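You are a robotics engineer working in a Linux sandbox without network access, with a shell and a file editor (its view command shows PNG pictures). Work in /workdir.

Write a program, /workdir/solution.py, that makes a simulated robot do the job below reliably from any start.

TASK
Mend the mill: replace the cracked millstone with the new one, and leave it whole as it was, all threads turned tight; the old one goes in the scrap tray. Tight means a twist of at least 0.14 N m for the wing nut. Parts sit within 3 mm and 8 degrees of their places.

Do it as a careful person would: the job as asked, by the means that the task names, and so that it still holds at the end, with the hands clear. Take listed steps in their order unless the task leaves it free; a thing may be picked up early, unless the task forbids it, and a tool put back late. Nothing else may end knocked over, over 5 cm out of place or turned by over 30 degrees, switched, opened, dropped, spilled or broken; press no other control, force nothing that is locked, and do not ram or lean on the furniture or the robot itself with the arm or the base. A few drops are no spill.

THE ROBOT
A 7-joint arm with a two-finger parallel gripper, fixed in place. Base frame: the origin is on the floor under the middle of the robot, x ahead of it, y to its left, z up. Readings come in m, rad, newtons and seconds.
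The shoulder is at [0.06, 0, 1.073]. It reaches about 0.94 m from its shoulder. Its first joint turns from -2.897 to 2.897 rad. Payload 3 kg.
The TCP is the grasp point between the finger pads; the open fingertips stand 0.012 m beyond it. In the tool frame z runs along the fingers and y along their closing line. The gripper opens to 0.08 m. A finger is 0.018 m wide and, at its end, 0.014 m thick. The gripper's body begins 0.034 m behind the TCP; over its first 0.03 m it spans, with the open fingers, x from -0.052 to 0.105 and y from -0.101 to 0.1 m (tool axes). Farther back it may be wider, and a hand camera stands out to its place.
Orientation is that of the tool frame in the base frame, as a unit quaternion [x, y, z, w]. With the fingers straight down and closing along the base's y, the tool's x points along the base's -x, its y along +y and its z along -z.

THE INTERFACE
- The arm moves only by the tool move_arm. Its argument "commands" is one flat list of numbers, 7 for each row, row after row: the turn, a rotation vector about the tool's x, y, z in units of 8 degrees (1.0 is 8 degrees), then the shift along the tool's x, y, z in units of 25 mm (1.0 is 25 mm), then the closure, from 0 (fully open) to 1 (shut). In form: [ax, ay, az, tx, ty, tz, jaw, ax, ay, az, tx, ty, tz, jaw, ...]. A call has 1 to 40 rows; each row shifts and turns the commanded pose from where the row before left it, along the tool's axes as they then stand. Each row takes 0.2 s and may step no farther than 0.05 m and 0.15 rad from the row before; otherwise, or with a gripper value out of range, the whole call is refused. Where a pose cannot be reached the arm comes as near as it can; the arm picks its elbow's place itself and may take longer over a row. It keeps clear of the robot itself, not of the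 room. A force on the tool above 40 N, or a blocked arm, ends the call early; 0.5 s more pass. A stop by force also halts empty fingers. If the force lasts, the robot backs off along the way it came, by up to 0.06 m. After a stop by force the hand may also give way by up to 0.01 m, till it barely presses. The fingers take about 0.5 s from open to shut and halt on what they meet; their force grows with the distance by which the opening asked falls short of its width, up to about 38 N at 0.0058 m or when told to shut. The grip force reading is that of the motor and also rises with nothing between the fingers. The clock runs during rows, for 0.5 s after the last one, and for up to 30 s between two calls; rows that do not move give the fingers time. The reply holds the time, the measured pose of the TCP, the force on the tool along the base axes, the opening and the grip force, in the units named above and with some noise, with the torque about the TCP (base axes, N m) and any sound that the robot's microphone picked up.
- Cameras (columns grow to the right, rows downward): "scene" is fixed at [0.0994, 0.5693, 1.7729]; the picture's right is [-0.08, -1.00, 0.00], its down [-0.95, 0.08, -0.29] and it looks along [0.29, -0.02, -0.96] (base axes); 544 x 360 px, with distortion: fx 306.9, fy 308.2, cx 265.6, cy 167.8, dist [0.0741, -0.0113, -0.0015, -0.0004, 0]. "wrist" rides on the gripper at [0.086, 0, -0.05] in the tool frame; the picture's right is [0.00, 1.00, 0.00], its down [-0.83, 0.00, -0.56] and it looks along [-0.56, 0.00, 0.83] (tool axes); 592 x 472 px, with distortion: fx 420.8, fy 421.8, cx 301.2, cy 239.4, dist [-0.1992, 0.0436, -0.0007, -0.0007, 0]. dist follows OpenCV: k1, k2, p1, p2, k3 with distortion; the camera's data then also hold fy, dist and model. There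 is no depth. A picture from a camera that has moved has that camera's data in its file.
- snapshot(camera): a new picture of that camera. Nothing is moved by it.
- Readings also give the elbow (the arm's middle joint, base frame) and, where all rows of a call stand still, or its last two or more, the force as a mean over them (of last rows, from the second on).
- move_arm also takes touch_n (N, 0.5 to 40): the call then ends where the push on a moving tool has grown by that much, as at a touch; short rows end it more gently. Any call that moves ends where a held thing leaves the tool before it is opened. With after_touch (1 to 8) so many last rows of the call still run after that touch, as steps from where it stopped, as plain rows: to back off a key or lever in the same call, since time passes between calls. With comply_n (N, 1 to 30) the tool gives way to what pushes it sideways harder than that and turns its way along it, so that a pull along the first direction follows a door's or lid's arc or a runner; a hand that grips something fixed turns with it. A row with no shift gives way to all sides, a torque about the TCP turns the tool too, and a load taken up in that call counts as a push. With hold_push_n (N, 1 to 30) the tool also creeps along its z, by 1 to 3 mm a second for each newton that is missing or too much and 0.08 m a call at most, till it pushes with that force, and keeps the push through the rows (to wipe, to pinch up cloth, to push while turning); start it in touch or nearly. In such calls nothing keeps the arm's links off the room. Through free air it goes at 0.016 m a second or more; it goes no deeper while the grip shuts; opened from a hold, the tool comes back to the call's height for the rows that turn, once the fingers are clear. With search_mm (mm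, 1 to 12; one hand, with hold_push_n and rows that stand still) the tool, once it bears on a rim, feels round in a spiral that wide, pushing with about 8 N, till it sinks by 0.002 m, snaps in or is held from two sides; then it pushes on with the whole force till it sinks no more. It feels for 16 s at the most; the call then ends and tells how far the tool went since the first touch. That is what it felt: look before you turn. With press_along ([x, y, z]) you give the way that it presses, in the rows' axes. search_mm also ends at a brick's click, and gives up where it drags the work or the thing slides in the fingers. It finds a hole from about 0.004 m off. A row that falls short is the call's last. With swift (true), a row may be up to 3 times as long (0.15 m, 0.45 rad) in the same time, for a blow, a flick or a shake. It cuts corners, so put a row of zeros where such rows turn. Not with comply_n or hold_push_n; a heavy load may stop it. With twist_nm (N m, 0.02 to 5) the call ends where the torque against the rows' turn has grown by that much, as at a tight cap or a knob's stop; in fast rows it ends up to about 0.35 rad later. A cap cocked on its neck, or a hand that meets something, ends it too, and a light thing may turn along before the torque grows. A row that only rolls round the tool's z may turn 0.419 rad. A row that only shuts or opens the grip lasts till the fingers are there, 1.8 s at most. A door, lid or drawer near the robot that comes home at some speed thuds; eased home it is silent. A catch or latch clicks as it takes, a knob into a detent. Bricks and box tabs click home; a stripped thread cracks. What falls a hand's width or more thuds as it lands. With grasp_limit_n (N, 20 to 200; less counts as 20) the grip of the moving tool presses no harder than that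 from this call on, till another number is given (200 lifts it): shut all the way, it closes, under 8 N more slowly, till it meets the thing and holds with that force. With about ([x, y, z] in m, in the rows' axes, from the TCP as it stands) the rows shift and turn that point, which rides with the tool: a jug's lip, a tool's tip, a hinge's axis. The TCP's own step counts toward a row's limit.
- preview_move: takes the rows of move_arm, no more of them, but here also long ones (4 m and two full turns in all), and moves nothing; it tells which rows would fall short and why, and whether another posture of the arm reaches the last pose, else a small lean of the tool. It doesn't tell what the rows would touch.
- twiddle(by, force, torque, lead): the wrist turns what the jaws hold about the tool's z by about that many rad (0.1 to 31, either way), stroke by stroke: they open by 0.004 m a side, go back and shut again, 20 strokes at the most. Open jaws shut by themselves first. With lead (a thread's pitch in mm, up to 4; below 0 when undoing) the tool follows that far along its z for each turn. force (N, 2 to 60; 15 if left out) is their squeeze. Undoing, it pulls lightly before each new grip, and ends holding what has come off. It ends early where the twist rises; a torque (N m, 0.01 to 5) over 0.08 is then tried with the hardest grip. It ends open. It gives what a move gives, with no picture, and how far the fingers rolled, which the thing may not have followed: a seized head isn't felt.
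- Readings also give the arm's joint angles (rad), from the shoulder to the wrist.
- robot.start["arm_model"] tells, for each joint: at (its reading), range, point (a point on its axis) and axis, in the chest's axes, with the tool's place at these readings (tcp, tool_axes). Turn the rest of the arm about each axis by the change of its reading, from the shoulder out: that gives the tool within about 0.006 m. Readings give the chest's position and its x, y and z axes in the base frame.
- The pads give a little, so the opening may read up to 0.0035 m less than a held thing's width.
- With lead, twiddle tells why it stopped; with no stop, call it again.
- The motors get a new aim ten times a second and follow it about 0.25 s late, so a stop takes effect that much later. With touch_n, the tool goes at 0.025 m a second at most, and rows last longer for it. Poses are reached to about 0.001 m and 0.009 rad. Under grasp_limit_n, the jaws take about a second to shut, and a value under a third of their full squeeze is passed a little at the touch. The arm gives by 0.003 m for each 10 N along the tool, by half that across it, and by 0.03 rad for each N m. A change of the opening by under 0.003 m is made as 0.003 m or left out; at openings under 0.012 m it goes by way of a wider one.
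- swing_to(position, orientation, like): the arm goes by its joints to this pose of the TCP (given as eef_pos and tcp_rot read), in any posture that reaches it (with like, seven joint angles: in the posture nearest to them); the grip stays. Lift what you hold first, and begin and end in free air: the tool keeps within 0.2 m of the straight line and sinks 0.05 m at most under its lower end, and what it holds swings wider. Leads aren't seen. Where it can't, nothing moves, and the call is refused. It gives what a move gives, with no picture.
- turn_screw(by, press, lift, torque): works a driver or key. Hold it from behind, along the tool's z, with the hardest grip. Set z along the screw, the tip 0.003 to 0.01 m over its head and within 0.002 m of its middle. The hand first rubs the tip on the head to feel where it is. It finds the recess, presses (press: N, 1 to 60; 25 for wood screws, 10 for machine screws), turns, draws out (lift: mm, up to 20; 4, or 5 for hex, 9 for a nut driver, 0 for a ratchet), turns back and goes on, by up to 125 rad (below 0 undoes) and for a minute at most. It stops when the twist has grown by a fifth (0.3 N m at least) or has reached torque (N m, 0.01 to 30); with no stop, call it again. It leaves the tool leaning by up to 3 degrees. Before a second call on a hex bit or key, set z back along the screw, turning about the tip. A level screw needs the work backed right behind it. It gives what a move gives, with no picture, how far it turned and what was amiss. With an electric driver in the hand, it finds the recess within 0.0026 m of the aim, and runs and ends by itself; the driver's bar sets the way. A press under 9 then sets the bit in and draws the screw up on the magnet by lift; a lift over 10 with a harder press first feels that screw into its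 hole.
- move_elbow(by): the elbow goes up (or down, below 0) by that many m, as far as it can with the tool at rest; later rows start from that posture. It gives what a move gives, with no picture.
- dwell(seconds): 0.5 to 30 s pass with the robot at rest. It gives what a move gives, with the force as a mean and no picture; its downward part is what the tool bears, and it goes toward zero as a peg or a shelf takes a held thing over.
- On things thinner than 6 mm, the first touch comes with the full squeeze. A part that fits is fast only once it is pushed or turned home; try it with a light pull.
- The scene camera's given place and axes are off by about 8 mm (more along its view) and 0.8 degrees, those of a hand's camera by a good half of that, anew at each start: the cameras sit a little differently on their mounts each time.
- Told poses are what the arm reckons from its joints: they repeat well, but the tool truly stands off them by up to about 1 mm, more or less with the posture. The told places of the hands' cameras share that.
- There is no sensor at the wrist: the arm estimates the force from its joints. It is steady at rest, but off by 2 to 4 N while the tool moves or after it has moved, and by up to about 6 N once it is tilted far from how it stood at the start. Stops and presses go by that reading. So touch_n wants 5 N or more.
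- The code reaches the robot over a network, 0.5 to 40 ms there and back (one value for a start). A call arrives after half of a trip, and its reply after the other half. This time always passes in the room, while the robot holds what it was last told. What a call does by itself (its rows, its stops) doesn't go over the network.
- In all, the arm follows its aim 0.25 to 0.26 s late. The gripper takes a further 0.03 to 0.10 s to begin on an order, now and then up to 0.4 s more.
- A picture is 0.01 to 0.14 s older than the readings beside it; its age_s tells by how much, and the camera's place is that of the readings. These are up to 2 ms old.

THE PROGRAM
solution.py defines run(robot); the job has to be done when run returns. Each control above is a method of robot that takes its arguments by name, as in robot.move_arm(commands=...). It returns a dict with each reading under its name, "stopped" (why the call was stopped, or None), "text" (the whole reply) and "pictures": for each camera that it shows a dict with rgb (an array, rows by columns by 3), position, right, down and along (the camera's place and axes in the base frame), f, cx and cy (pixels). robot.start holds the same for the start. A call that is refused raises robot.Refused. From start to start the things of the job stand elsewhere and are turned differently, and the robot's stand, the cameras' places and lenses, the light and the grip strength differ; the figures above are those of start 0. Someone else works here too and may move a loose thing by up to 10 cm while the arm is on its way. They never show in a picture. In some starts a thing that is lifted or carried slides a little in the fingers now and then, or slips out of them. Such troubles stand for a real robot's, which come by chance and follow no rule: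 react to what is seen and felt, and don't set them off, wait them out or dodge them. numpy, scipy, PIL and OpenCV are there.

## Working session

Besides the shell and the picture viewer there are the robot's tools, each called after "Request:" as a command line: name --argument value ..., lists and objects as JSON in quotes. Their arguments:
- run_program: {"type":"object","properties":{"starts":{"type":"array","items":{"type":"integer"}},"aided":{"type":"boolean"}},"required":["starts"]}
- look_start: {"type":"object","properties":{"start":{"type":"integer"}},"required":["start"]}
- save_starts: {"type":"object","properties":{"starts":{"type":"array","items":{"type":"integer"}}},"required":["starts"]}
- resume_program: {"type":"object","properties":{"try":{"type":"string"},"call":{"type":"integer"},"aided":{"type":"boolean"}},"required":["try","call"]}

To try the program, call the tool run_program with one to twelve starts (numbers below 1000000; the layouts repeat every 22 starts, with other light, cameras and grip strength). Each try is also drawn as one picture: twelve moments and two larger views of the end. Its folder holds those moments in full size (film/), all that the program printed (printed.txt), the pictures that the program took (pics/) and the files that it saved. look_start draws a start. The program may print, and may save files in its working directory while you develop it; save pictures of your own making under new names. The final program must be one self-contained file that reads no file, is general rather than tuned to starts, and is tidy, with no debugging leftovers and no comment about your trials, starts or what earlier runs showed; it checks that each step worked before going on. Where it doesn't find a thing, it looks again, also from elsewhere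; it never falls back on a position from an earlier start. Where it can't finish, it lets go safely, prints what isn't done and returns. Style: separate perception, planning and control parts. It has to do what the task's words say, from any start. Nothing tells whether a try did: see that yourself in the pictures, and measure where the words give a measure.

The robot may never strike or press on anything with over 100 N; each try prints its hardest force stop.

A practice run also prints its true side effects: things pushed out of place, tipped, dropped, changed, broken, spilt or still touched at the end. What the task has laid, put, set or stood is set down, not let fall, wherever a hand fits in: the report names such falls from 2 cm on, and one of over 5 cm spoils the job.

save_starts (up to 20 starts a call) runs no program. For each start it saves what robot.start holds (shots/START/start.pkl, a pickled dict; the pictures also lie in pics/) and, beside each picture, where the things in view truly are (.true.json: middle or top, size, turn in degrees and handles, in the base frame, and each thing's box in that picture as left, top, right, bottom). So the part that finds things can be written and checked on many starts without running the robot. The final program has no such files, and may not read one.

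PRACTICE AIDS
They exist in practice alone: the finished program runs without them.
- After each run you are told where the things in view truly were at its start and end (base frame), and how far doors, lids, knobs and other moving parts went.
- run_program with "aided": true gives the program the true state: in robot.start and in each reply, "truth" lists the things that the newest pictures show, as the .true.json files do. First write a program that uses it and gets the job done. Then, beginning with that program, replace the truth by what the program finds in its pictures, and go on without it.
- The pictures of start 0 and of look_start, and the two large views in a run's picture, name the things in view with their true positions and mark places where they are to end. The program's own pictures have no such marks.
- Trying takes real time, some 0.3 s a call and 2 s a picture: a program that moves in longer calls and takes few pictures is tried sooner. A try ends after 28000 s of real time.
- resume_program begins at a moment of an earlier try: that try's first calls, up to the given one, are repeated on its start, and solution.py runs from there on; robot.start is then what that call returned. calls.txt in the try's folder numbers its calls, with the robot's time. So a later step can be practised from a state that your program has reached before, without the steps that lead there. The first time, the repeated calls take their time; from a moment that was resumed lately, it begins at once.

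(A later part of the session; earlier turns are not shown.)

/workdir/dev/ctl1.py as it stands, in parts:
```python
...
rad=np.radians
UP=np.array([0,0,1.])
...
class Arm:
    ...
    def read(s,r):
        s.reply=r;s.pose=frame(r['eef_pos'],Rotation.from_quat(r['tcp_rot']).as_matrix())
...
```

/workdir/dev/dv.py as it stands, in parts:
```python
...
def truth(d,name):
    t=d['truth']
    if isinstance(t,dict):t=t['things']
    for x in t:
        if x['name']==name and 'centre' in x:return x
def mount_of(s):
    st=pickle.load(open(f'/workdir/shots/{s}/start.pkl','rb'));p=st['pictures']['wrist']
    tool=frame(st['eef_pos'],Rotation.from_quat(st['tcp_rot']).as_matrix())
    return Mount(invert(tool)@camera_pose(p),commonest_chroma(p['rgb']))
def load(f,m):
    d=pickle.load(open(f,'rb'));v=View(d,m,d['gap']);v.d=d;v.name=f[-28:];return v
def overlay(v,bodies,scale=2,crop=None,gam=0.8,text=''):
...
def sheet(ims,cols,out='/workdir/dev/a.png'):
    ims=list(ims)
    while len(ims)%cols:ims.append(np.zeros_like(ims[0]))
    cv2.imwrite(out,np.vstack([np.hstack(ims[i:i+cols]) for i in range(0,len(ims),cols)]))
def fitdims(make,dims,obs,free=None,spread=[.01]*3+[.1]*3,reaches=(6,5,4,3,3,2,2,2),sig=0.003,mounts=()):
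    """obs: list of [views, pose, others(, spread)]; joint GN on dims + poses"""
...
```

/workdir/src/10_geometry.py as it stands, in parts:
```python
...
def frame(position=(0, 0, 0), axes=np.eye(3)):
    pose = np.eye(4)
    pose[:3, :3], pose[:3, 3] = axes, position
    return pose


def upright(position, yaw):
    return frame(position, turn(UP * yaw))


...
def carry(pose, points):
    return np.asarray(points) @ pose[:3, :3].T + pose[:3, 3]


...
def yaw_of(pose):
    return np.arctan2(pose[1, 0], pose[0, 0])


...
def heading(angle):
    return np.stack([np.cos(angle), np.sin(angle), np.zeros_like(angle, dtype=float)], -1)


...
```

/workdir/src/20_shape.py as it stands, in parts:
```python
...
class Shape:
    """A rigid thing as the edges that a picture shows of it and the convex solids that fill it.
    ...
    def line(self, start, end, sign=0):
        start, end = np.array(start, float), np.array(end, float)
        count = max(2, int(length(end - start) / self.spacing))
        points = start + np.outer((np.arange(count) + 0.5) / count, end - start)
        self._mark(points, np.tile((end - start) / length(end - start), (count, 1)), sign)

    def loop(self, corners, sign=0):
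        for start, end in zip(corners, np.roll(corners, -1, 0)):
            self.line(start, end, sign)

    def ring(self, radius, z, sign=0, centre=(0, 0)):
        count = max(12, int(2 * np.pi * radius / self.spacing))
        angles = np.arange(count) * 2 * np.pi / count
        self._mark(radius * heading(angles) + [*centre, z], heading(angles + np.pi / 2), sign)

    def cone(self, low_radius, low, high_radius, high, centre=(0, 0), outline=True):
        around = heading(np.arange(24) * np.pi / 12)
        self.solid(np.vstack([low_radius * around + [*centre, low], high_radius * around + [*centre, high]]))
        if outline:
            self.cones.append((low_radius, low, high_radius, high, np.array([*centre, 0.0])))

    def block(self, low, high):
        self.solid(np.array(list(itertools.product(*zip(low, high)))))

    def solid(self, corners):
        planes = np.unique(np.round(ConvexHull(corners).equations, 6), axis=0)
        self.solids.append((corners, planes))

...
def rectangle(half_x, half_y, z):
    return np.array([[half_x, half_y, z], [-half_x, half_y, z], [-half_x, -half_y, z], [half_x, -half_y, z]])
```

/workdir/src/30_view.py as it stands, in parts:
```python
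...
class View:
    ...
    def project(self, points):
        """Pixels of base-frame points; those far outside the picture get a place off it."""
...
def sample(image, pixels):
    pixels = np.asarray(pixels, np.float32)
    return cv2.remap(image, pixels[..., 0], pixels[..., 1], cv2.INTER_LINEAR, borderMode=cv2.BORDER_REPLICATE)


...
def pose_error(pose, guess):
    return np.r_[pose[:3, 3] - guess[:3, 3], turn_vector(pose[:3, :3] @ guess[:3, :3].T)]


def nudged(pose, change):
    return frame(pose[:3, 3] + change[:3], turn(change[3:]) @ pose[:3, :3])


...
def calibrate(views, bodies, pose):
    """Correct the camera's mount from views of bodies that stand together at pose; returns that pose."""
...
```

View /workdir/dev/a.png

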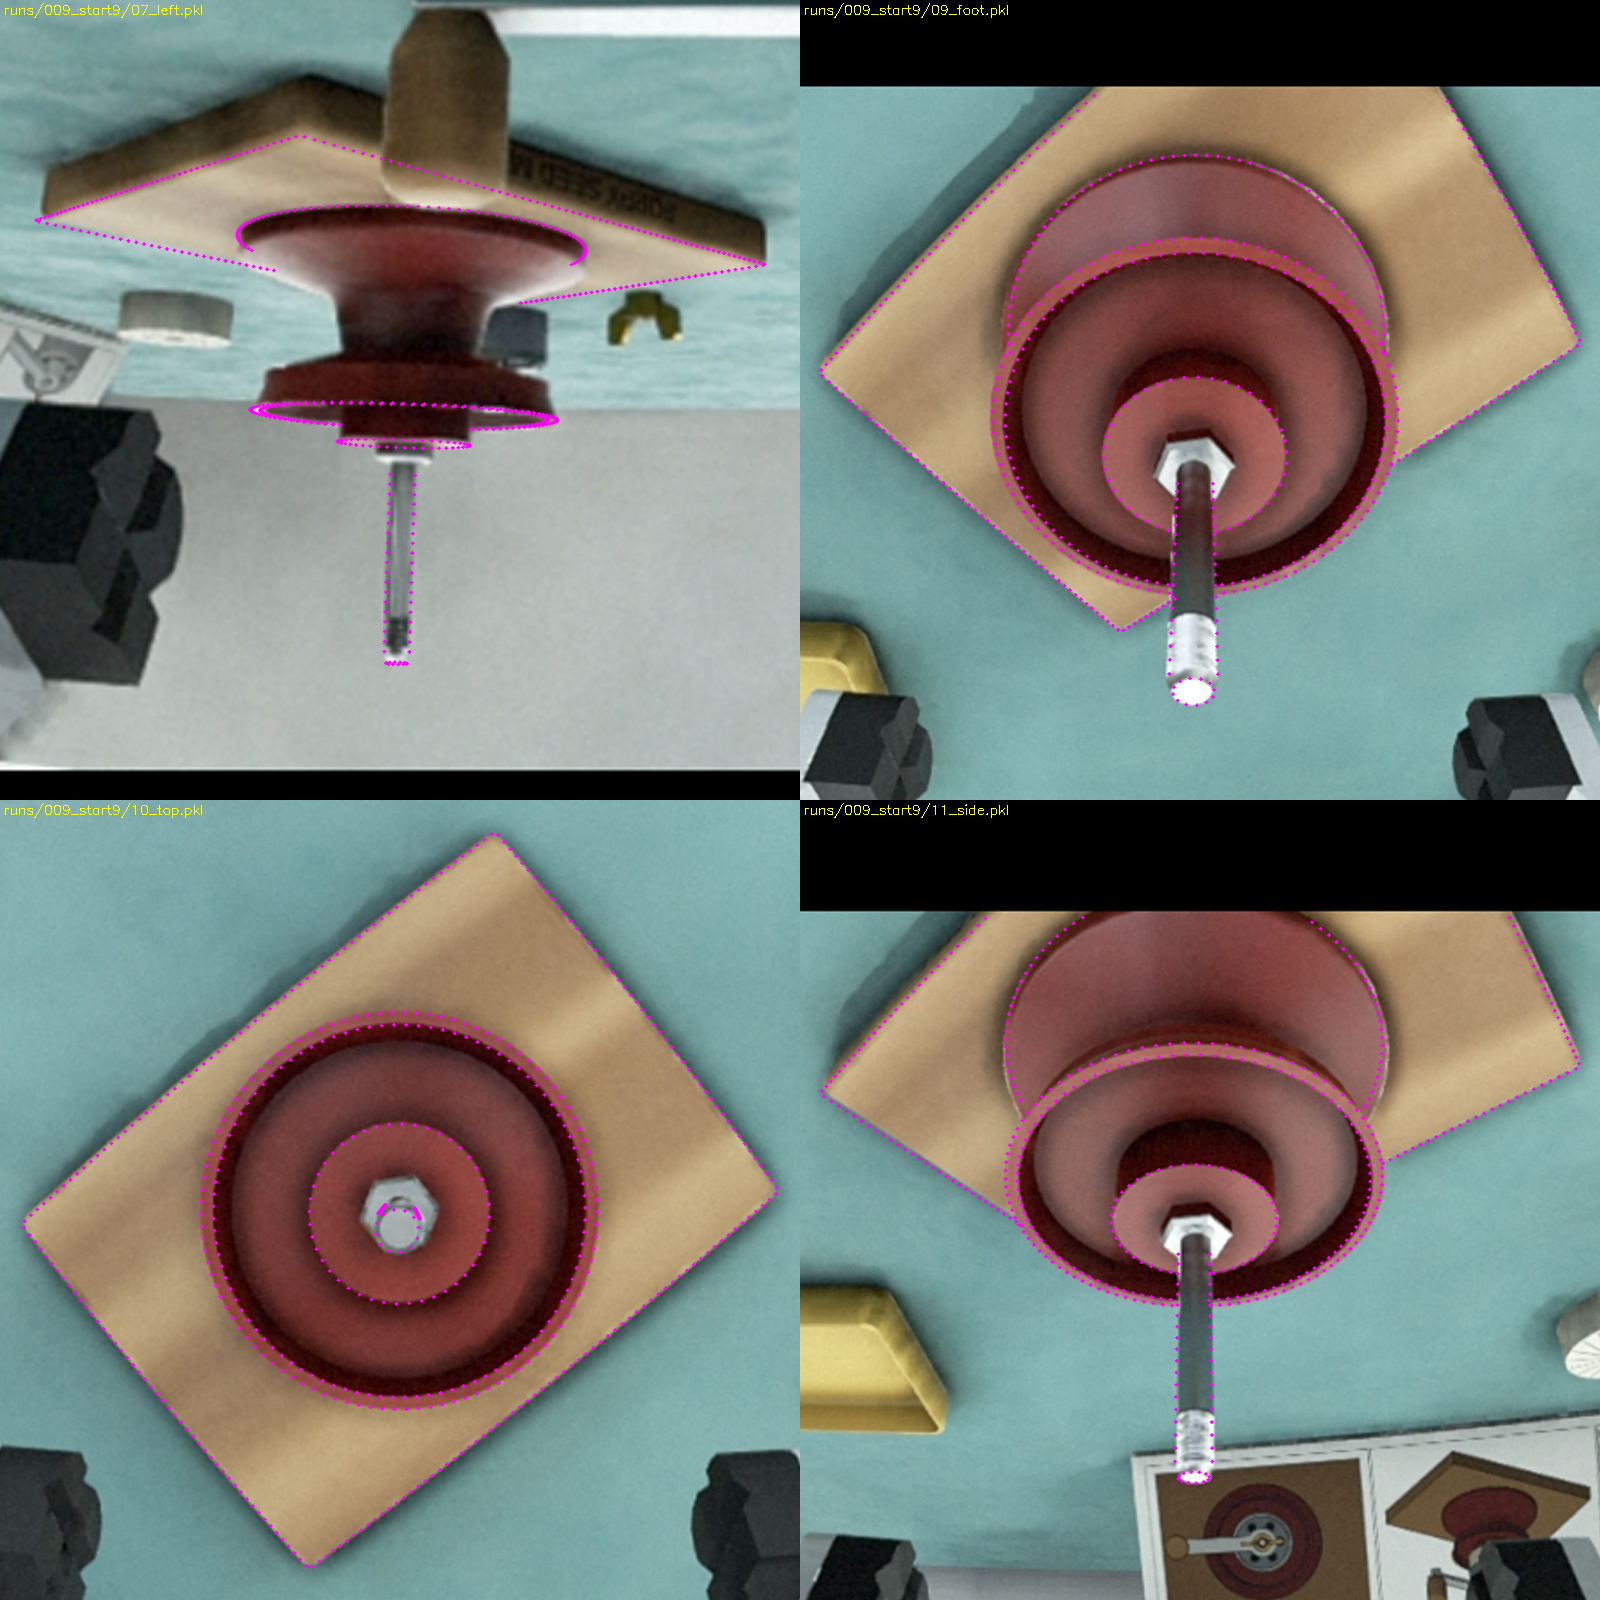

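```bash
cd /workdir; python - <<'E'
import cv2,numpy as np
L=[('runs/013_start9/13_lift.png',(150,270,450,472)),('runs/013_start9/03_liftnew.png',(150,270,450,472)),('runs/014_start9/03_crankon.png',(150,20,450,222)),
('runs/007_start9/00_nutheld.png',(200,310,400,472)),('runs/014_start9/05_nut.png',(200,190,400,335)),('runs/003_start9/05_millside.png',(140,180,380,370)),
('runs/014_start9/07_nut.png',(200,310,400,472)),('runs/007_start9/06_side.png',(60,130,380,300)),('runs/014_start9/05_nut.png',(60,330,260,472))]
o=[]
for f,(a,b,c,d) in L:
    im=cv2.imread(f)[b:d,a:c];im=(255*(im/255.)**0.7).astype('u1');s=min(640/im.shape[1],480/im.shape[0]);im=cv2.resize(im,None,fx=s,fy=s,interpolation=cv2.INTER_CUBIC)
    o.append(cv2.copyMakeBorder(im,0,480-im.shape[0],0,640-im.shape[1],0))
cv2.imwrite('dev/a.png',np.vstack([np.hstack(o[i:i+3]) for i in (0,3,6)]))
E
```

```text
(no output)
```

View /workdir/dev/a.png

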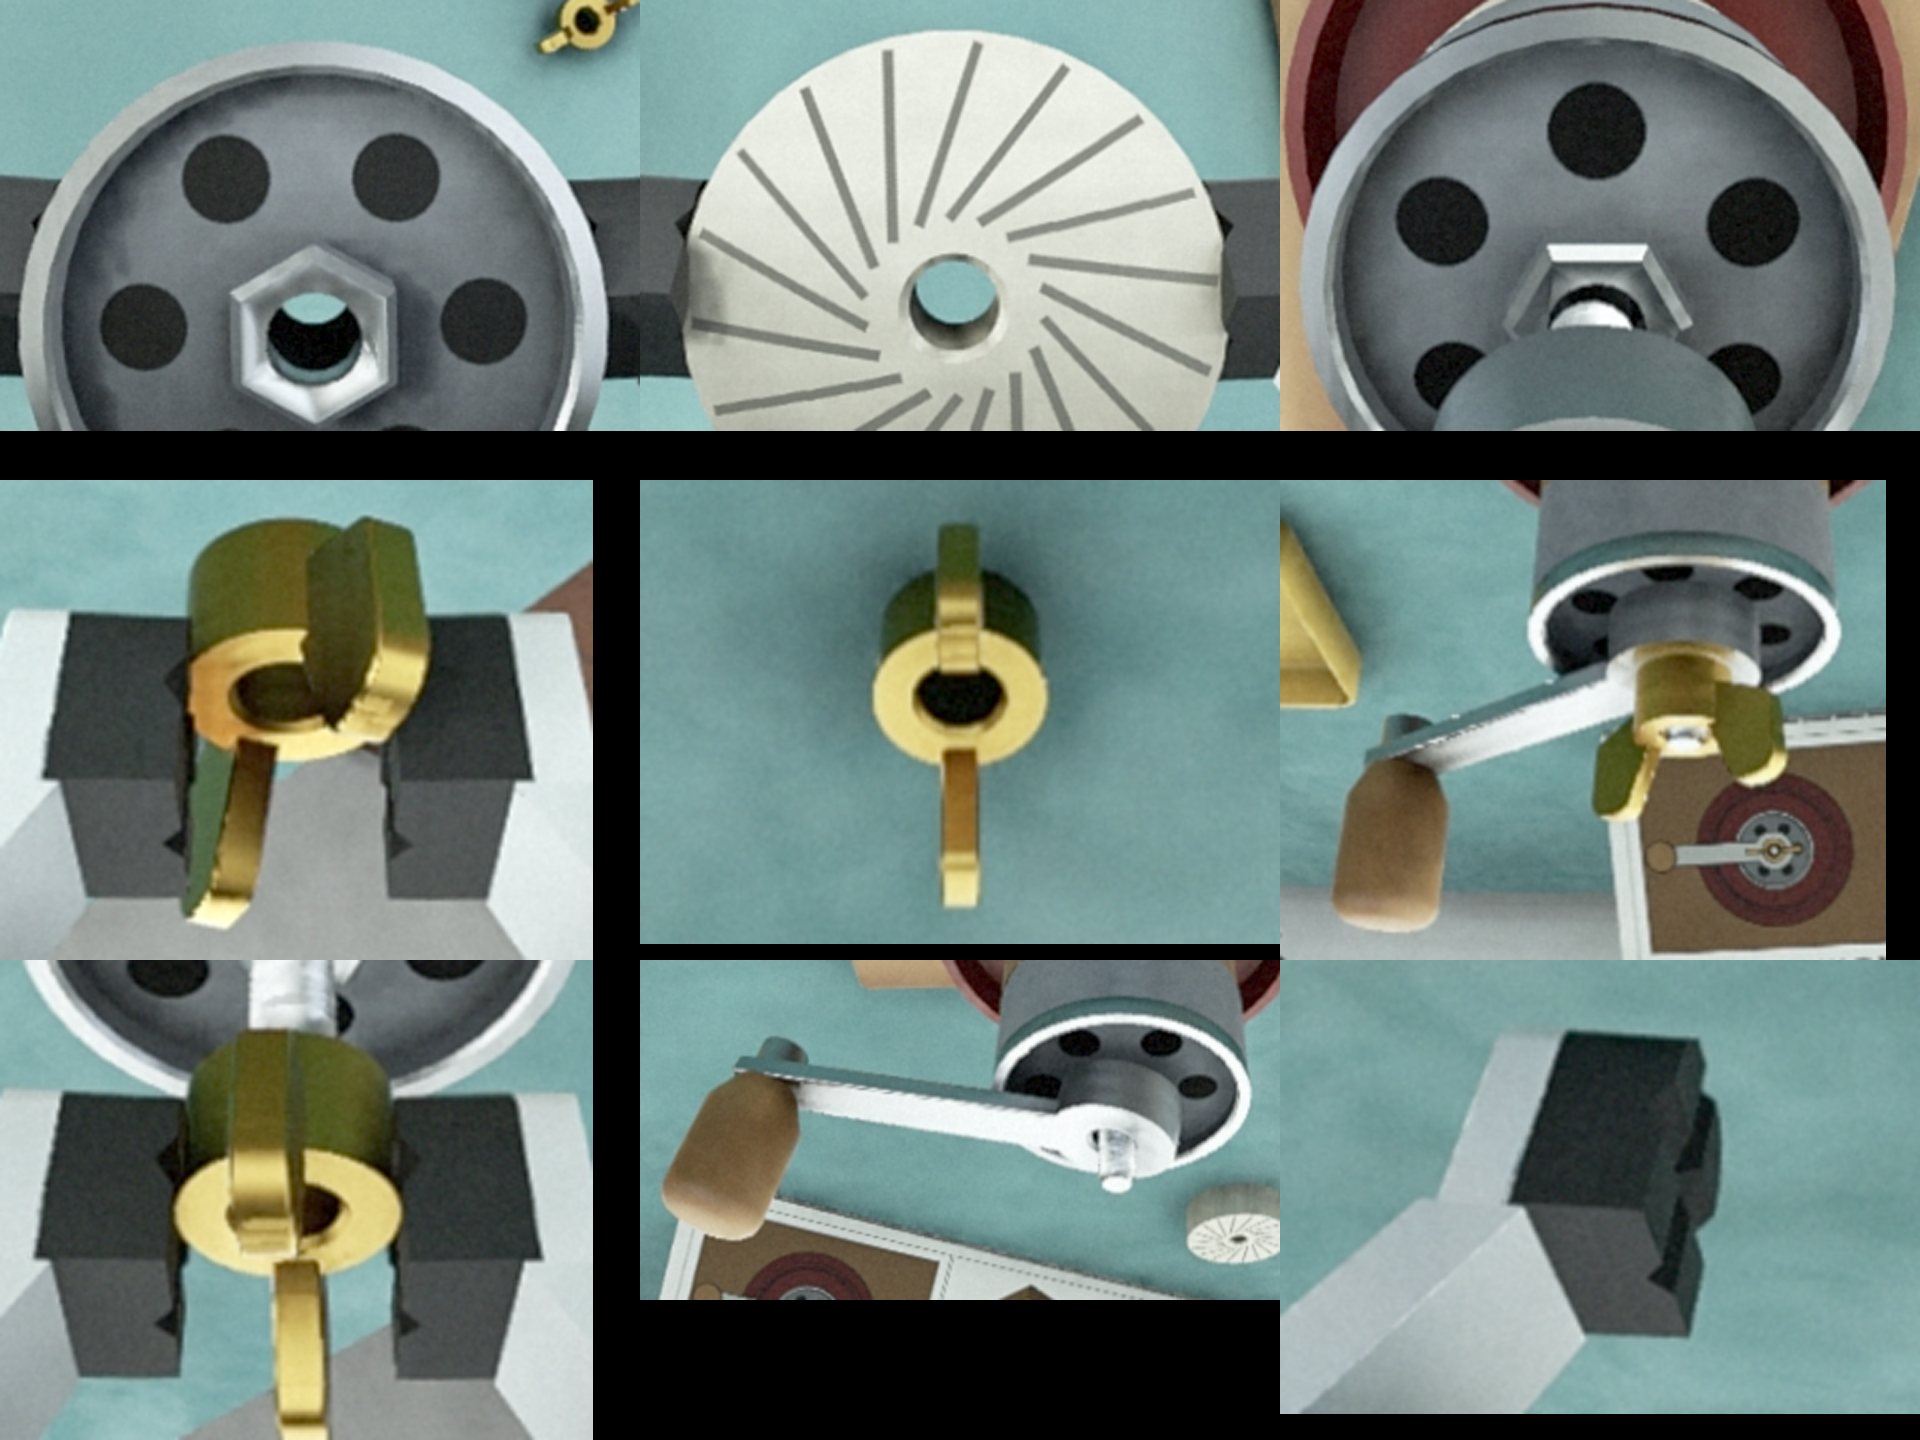

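```bash
cd /workdir; cat > dev/t2.py <<'E'
exec(open('/workdir/dev/dv.py').read())
D=dict(bx=.0994,by=.0742,bz=.017,fr=.0578,fz=.018,rr=.049,ri=.046,rz=.074,pr=.021,pz=.082,sr=.004,tr=.003,tz=.15)
def foot(bx,by,bz,fr,fz,rr,ri,rz,pr,pz,sr,tr,tz):
    s=Shape(0.003)
    s.loop(rectangle(bx,by,bz),1);s.block([-bx,-by,0],[bx,by,bz])
    s.ring(fr,fz,-1);s.cone(fr,fz,0.03,0.04,outline=False)
    s.ring(rr,rz);s.ring(ri,rz,-1);s.cone(rr,rz-0.012,rr,rz,outline=False)
    s.ring(pr,pz,1);s.cone(pr,0.06,pr,pz,outline=False)
    s.cone(sr,0.09,sr,0.148);s.ring(tr,tz,1)
    return s
m=mount_of(9);m.correction=nudged(np.eye(4),np.array([ 0.001,0.0025,-0.002,-0.0121,0.0015,0.0008]))
vs=[load(f,m) for f in sorted(glob.glob('runs/009_start9/*.pkl')) if f[-12:].split('_')[-1] in('foot.pkl','top.pkl','side.pkl','left.pkl')]
T=upright([.577,-.018,.74],rad(-51))
obs=[[vs,T,[],[.002,.002,.0001,1e-4,1e-4,.05]]]
D=fitdims(foot,D,obs,mounts=[m],free=[k for k in D if k not in('pz','tz')]);T=obs[0][1];print(T[:3,3],np.degrees(yaw_of(T)),pose_error(m.correction,np.eye(4)))
pickle.dump((m.correction,T),open('dev/m9.pkl','wb'))
def rect(v,o,ax,ay,half,px=600):
    g=np.linspace(-half,half,px);X=o+g[None,:,None]*ax-g[:,None,None]*ay
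    im=sample(v.d['rgb'],v.project(X))[:,:,::-1];im=(255*(im/255.)**0.7).astype('u1')
    for k in np.arange(-20,21)*0.005:
        c=int((k+half)/2/half*(px-1))
        for k2 in np.arange(-20,21)*0.005:cv2.circle(im,(c,int((k2+half)/2/half*(px-1))),3 if abs(k)<1e-6 or abs(k2)<1e-6 else 1,(255,0,255),-1)
    return im
ex,ey=T[:3,0],T[:3,1];o=T[:3,3]
ims=[]
v=load('runs/003_start9/05_millside.pkl',m);ims.append(rect(v,o+UP*0.136+ey*0.002*np.sign((v.eye-o)@ey),ex,UP,0.03))
ims.append(rect(v,o+UP*0.136+ex*0.05,ex,UP,0.06))
v=load('runs/003_start9/03_milltop.pkl',m);ims.append(rect(v,o+UP*0.136+ex*0.04,ex,ey,0.06))
v=load('runs/008_start9/08_top.pkl',m);ims.append(rect(v,o+UP*0.122,ex,ey,0.035))
v=load('runs/003_start9/07_newtop.pkl',m);t=truth(v.d,'new millstone');print(t);S=upright(t['centre'],rad(t['yaw']));ims.append(rect(v,S[:3,3]+UP*0.01,S[:3,0],S[:3,1],0.035))
v=load('runs/014_start9/05_nut.pkl',m);ims.append(rect(v,v.tool[:3,3]+v.tool[:3,0]*0.009-v.tool[:3,1]*0.04,v.tool[:3,1],-v.tool[:3,2],0.03));print(v.d['gap'])
sheet(ims,3)
E
time python dev/t2.py
```

```text
bx=0.09849(0.28) by=0.07352(0.21) bz=0.01726(0.29) fr=0.05697(0.22) fz=0.01780(0.33) rr=0.04853(0.14) ri=0.04541(0.14) rz=0.07359(0.16) pr=0.02080(0.10) sr=0.00363(0.07) tr=0.00299(0.15)
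[ 0.5787 -0.0196  0.7399] -50.8038150534193 [-0.0011  0.0041 -0.0007 -0.0109  0.0024  0.0009]
{'name': 'new millstone', 'centre': [0.742, 0.203, 0.75], 'size': [0.058, 0.06, 0.02], 'yaw': 59.0, 'tilt': 0, 'foot_top_z': [0.74, 0.76]}
0.0522
real	0m1.011s
user	0m1.089s
sys	0m0.122s
```

View /workdir/dev/a.png

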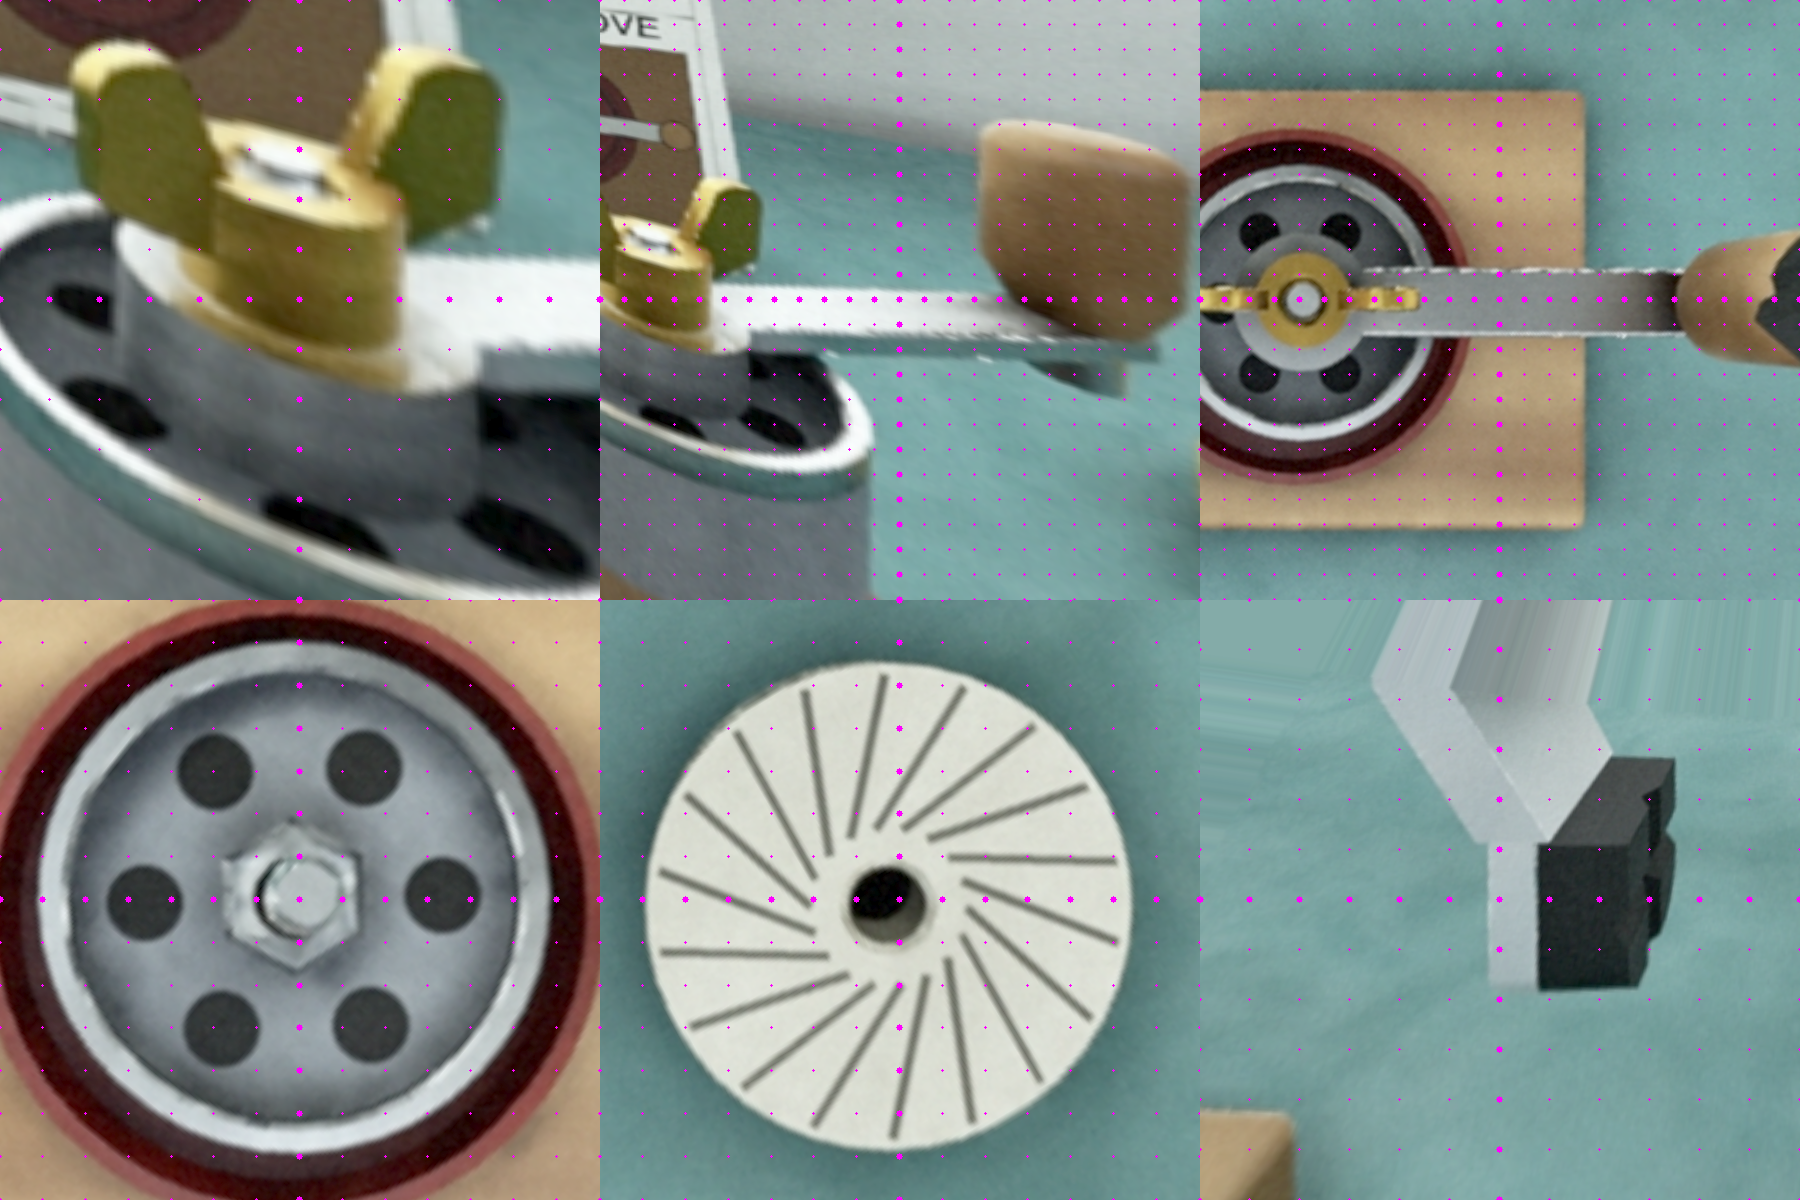

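```bash
cd /workdir; cat > dev/pm.py <<'E'
FD=dict(bx=.0994,by=.0742,bz=.017,fr=.0578,fz=.018,rr=.049,ri=.046,rz=.074,pr=.021,pz=.082,sr=.004,tr=.003,tz=.15)
def foot(bx,by,bz,fr,fz,rr,ri,rz,pr,pz,sr,tr,tz,**k):
    s=Shape(0.004)
    s.loop(rectangle(bx,by,bz),1);s.block([-bx,-by,0],[bx,by,bz])
    s.ring(fr,fz,-1);s.cone(fr,fz,0.03,0.04,outline=False)
    s.ring(rr,rz);s.ring(ri,rz,-1);s.cone(rr,rz-0.012,rr,rz,outline=False)
    s.ring(pr,pz,1);s.cone(pr,0.06,pr,pz,outline=False)
    s.cone(sr,0.137,sr,0.148);s.ring(tr,tz,1)
    return s
RD=dict(ur=.0285,uo=.0292,ui=.0262,uz=.023,hr=.0174,hs=.0044,hz=.020)
def runner(ur,uo,ui,uz,hr,hs,hz,**k):
    s=Shape(0.002)
    s.cone(ur,0,ur,hz);s.ring(ur,0);s.ring(uo,uz,1);s.ring(ui,uz,-1)
    for a in np.arange(6)*np.pi/3:s.ring(hs,hz,-1,hr*heading(a)[:2])
    for a in np.arange(12)*np.pi/6:
        s.solid(np.array([r*heading(a+d)+UP*z for r in(ui,uo) for d in (0,np.pi/6) for z in(hz-.002,uz)])) if 0 else 0
    s.cone(.009,hz,.009,.028,outline=False)
    return s
CD=dict(cr=.014,cz=.012,ce=.006,aw=.007,az=.0115,kx=.087,kr=.010,k0=.021,k1=.045)
def crank(cr,cz,ce,aw,az,kx,kr,k0,k1,**k):
    s=Shape(0.0015)
    s.cone(cr,0,cr,cz);s.ring(cr,cz);s.ring(ce,cz)
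    s.line([.014,aw,az],[kx,aw,az]);s.line([.014,-aw,az],[kx,-aw,az]);s.block([0,-aw,az-.004],[kx+.007,aw,az])
    s.cone(kr,k0,kr,k1,(kx,0));s.cone(.006,az,kr,k0,(kx,0),False);s.cone(kr,k1,.007,.048,(kx,0),False)
    return s
ND=dict(nr=.009,nz=.014,nh=.0045,wy=.0018,x1=.011,z1=.0225,x2=.014,z2=.0243,x3=.0185,z3=.024,x4=.0205,z4=.021,x5=.0205,z5=.013,x6=.018,z6=.0097,x0=.0075,z7=.0055)
def nut(nr,nz,nh,wy,x0,x1,z1,x2,z2,x3,z3,x4,z4,x5,z5,x6,z6,z7,**k):
    s=Shape(0.0012)
    s.cone(nr,0,nr,nz);s.ring(nr,nz);s.ring(nr,0);s.ring(nh,nz,-1)
    W=[(x0,nz),(x1,z1),(x2,z2),(x3,z3),(x4,z4),(x5,z5),(x6,z6),(nr,z7)]
    for sx in(-1,1):
        F=[np.array([[sx*x,y,z] for x,z in W]) for y in(-wy,wy)]
        s.solid(np.vstack(F))
        for f in F:
            for a,b in zip(f,f[1:]):s.line(a,b)
    return s
SD=dict(gr=.029,g0=.0075,g1=.0265,gy=.005,gw=.0005,gb=.0047,ga=0.)
def stone(gr,g0,g1,gy,gw,gb,ga,grooves=True,**k):
    s=Shape(0.002)
    s.cone(gr,0,gr,.02);s.ring(gr,.02,1 if grooves else 0);s.ring(gr,0);s.ring(gb,.0192)
    for a in np.arange(18*grooves)*np.pi/9+ga*100:
        P=upright(UP*.02,a)
        s.line(*carry(P,[[g0,gy+gw,0],[g1,gy+gw,0]]),1);s.line(*carry(P,[[g0,gy-gw,0],[g1,gy-gw,0]]),-1)
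    return s
def merge(*items):
    s=Shape(0.002)
    for sh,z in items:
        m=sh.marks.copy();m[:,2]+=z;s.marks=np.vstack([s.marks,m])
        s.cones+=[(a,b+z,c,d+z,e) for a,b,c,d,e in sh.cones]
        for c,p in sh.solids:
            p=p.copy();p[:,3]-=p[:,2]*z;s.solids.append((c+UP*z,p))
    return s
E
cat > dev/t3.py <<'E'
exec(open('/workdir/dev/dv.py').read());exec(open('/workdir/dev/pm.py').read())
D={**FD,**RD,**CD,**ND,**SD}
def mill(**D):
    st=Shape(.002);st.cone(.029,0,.029,.02)
    return merge((foot(**D),0),(st,.082),(runner(**D),.102),(crank(**D),.124),(nut(**D),.136))
obs=[];ms=[];M=mill(**D)
for s in (0,3,7,12,16,18,9):
    m=mount_of(s);fs=sorted(glob.glob(f'runs/016_start{s}/0[2-6]*.pkl')) if s!=9 else sorted(glob.glob('runs/003_start9/0[1-5]*.pkl'))
    vs=[load(f,m) for f in fs];t=truth(vs[0].d,'seed mill foot');T0=upright([*t['centre'][:2],.74],rad(t['yaw']))
    T=calibrate(vs,[(M,np.eye(4))],T0);print(s,pose_error(T,T0)*1000,pose_error(m.correction,np.eye(4))*1000)
    obs.append([vs,frame([*T[:2,3],.74],T[:3,:3]),[],[.002,.002,.0001,1e-4,1e-4,.05]]);ms.append(m);m.T0=T0;m.s=s
D=fitdims(mill,D,obs,mounts=ms,free='bx by bz fr fz rr ri rz tr ur uo ui uz hr hs hz cr cz aw az kx kr nr nz nh wy'.split(),reaches=(5,4,3,3,2,2))
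for o,m in zip(obs,ms):print(m.s,pose_error(o[1],m.T0)*1000,pose_error(m.correction,np.eye(4))*1000)
pickle.dump((D,{m.s:(m.correction,o[1]) for o,m in zip(obs,ms)}),open('dev/cal.pkl','wb'))
M=mill(**D)
sheet([overlay(o[0][i],[(M,o[1])],crop=640) for o,i in zip(obs,(0,1,2,3,4,0))],3)
E
time python dev/t3.py
```

```text
0 [-0.3446 -0.4569 -1.1173  0.9409  0.2101  8.9548] [-1.1374  0.3836 -5.9083  0.2666  8.3965 -6.1661]
3 [-0.3797  0.4856 -0.9185  1.4554  0.0268  1.9802] [ 0.4188 -4.046   2.7112 -4.3321 -1.1841 -0.279 ]
7 [ 0.7491  0.164  -0.1618 -0.1475  0.4477  2.7043] [ 0.4816  3.754   1.639   4.3153 -3.33   -0.664 ]
12 [ 0.2986 -0.1526 -1.3315  0.0279  0.096  17.7585] [  1.9765  -0.774   -0.5965  -3.7346 -16.6033  -8.5505]
16 [ 0.1726  0.0391 -1.5712  0.0956  0.0073 20.5713] [  0.6708  -1.3987  -4.4414 -10.2713  -8.4598  -3.4664]
18 [-0.6714  1.2412 -0.6602  1.2237 -0.1066 -5.0682] [ 0.8642  0.4482 -5.1493 -1.0943  8.5499 -1.113 ]
9 [ 0.2979  1.1994 -1.7791 -0.1764  0.3394  1.8107] [  1.3542  -4.091   -1.0315 -29.3799   4.6795  -2.8886]
bx=0.09953(0.12) by=0.07440(0.09) bz=0.01549(0.29) fr=0.05787(0.08) fz=0.02150(0.45) rr=0.04871(0.05) ri=0.04554(0.04) rz=0.07379(0.18) tr=0.00305(0.05) ur=0.02898(0.04) uo=0.02918(0.03) ui=0.02598(0.03) uz=0.02560(0.10) hr=0.01744(0.05) hs=0.00426(0.03) hz=0.02201(0.14) cr=0.01408(0.03) cz=0.01209(0.13) aw=0.00690(0.02) az=0.01039(0.10) kx=0.08714(0.10) kr=0.01049(0.06) nr=0.00895(0.02) nz=0.01293(0.11) nh=0.00474(0.04) wy=0.00192(0.02)
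0 [-0.3882 -0.5086 -0.0596  0.9577  0.217   9.1011] [-1.1215  1.1149 -5.8088  2.5087  8.346  -6.1825]
3 [-0.3757  0.4564 -0.0002  1.4832  0.0254  2.0916] [ 0.4479 -3.5986  3.1315 -3.1327 -1.1252 -0.1264]
7 [ 0.6946  0.1987 -0.0712 -0.1381  0.4289  3.1422] [ 0.4401  4.8812  2.4707  8.0321 -3.0448  0.3179]
12 [ 0.4574 -0.2784 -0.005   0.0272  0.0989 23.0484] [  2.1414  -0.6167  -0.478   -3.2437 -18.0877 -10.6182]
16 [ 0.155   0.0568 -0.0039  0.0954  0.0094 19.0666] [  0.8104  -1.4567  -4.9579 -11.603   -9.3331  -2.5752]
18 [-0.6655  1.2035  0.0429  1.2459 -0.1064 -4.4608] [ 0.8873  0.8044 -4.9371  0.3626  8.4372 -1.5511]
9 [ 0.8375  1.9861 -0.0348 -0.1749  0.3379 -2.8892] [  2.1476  -4.2223  -2.3035 -34.9018   4.8342  -2.5215]
real	0m11.952s
user	0m18.503s
sys	0m0.311s
```

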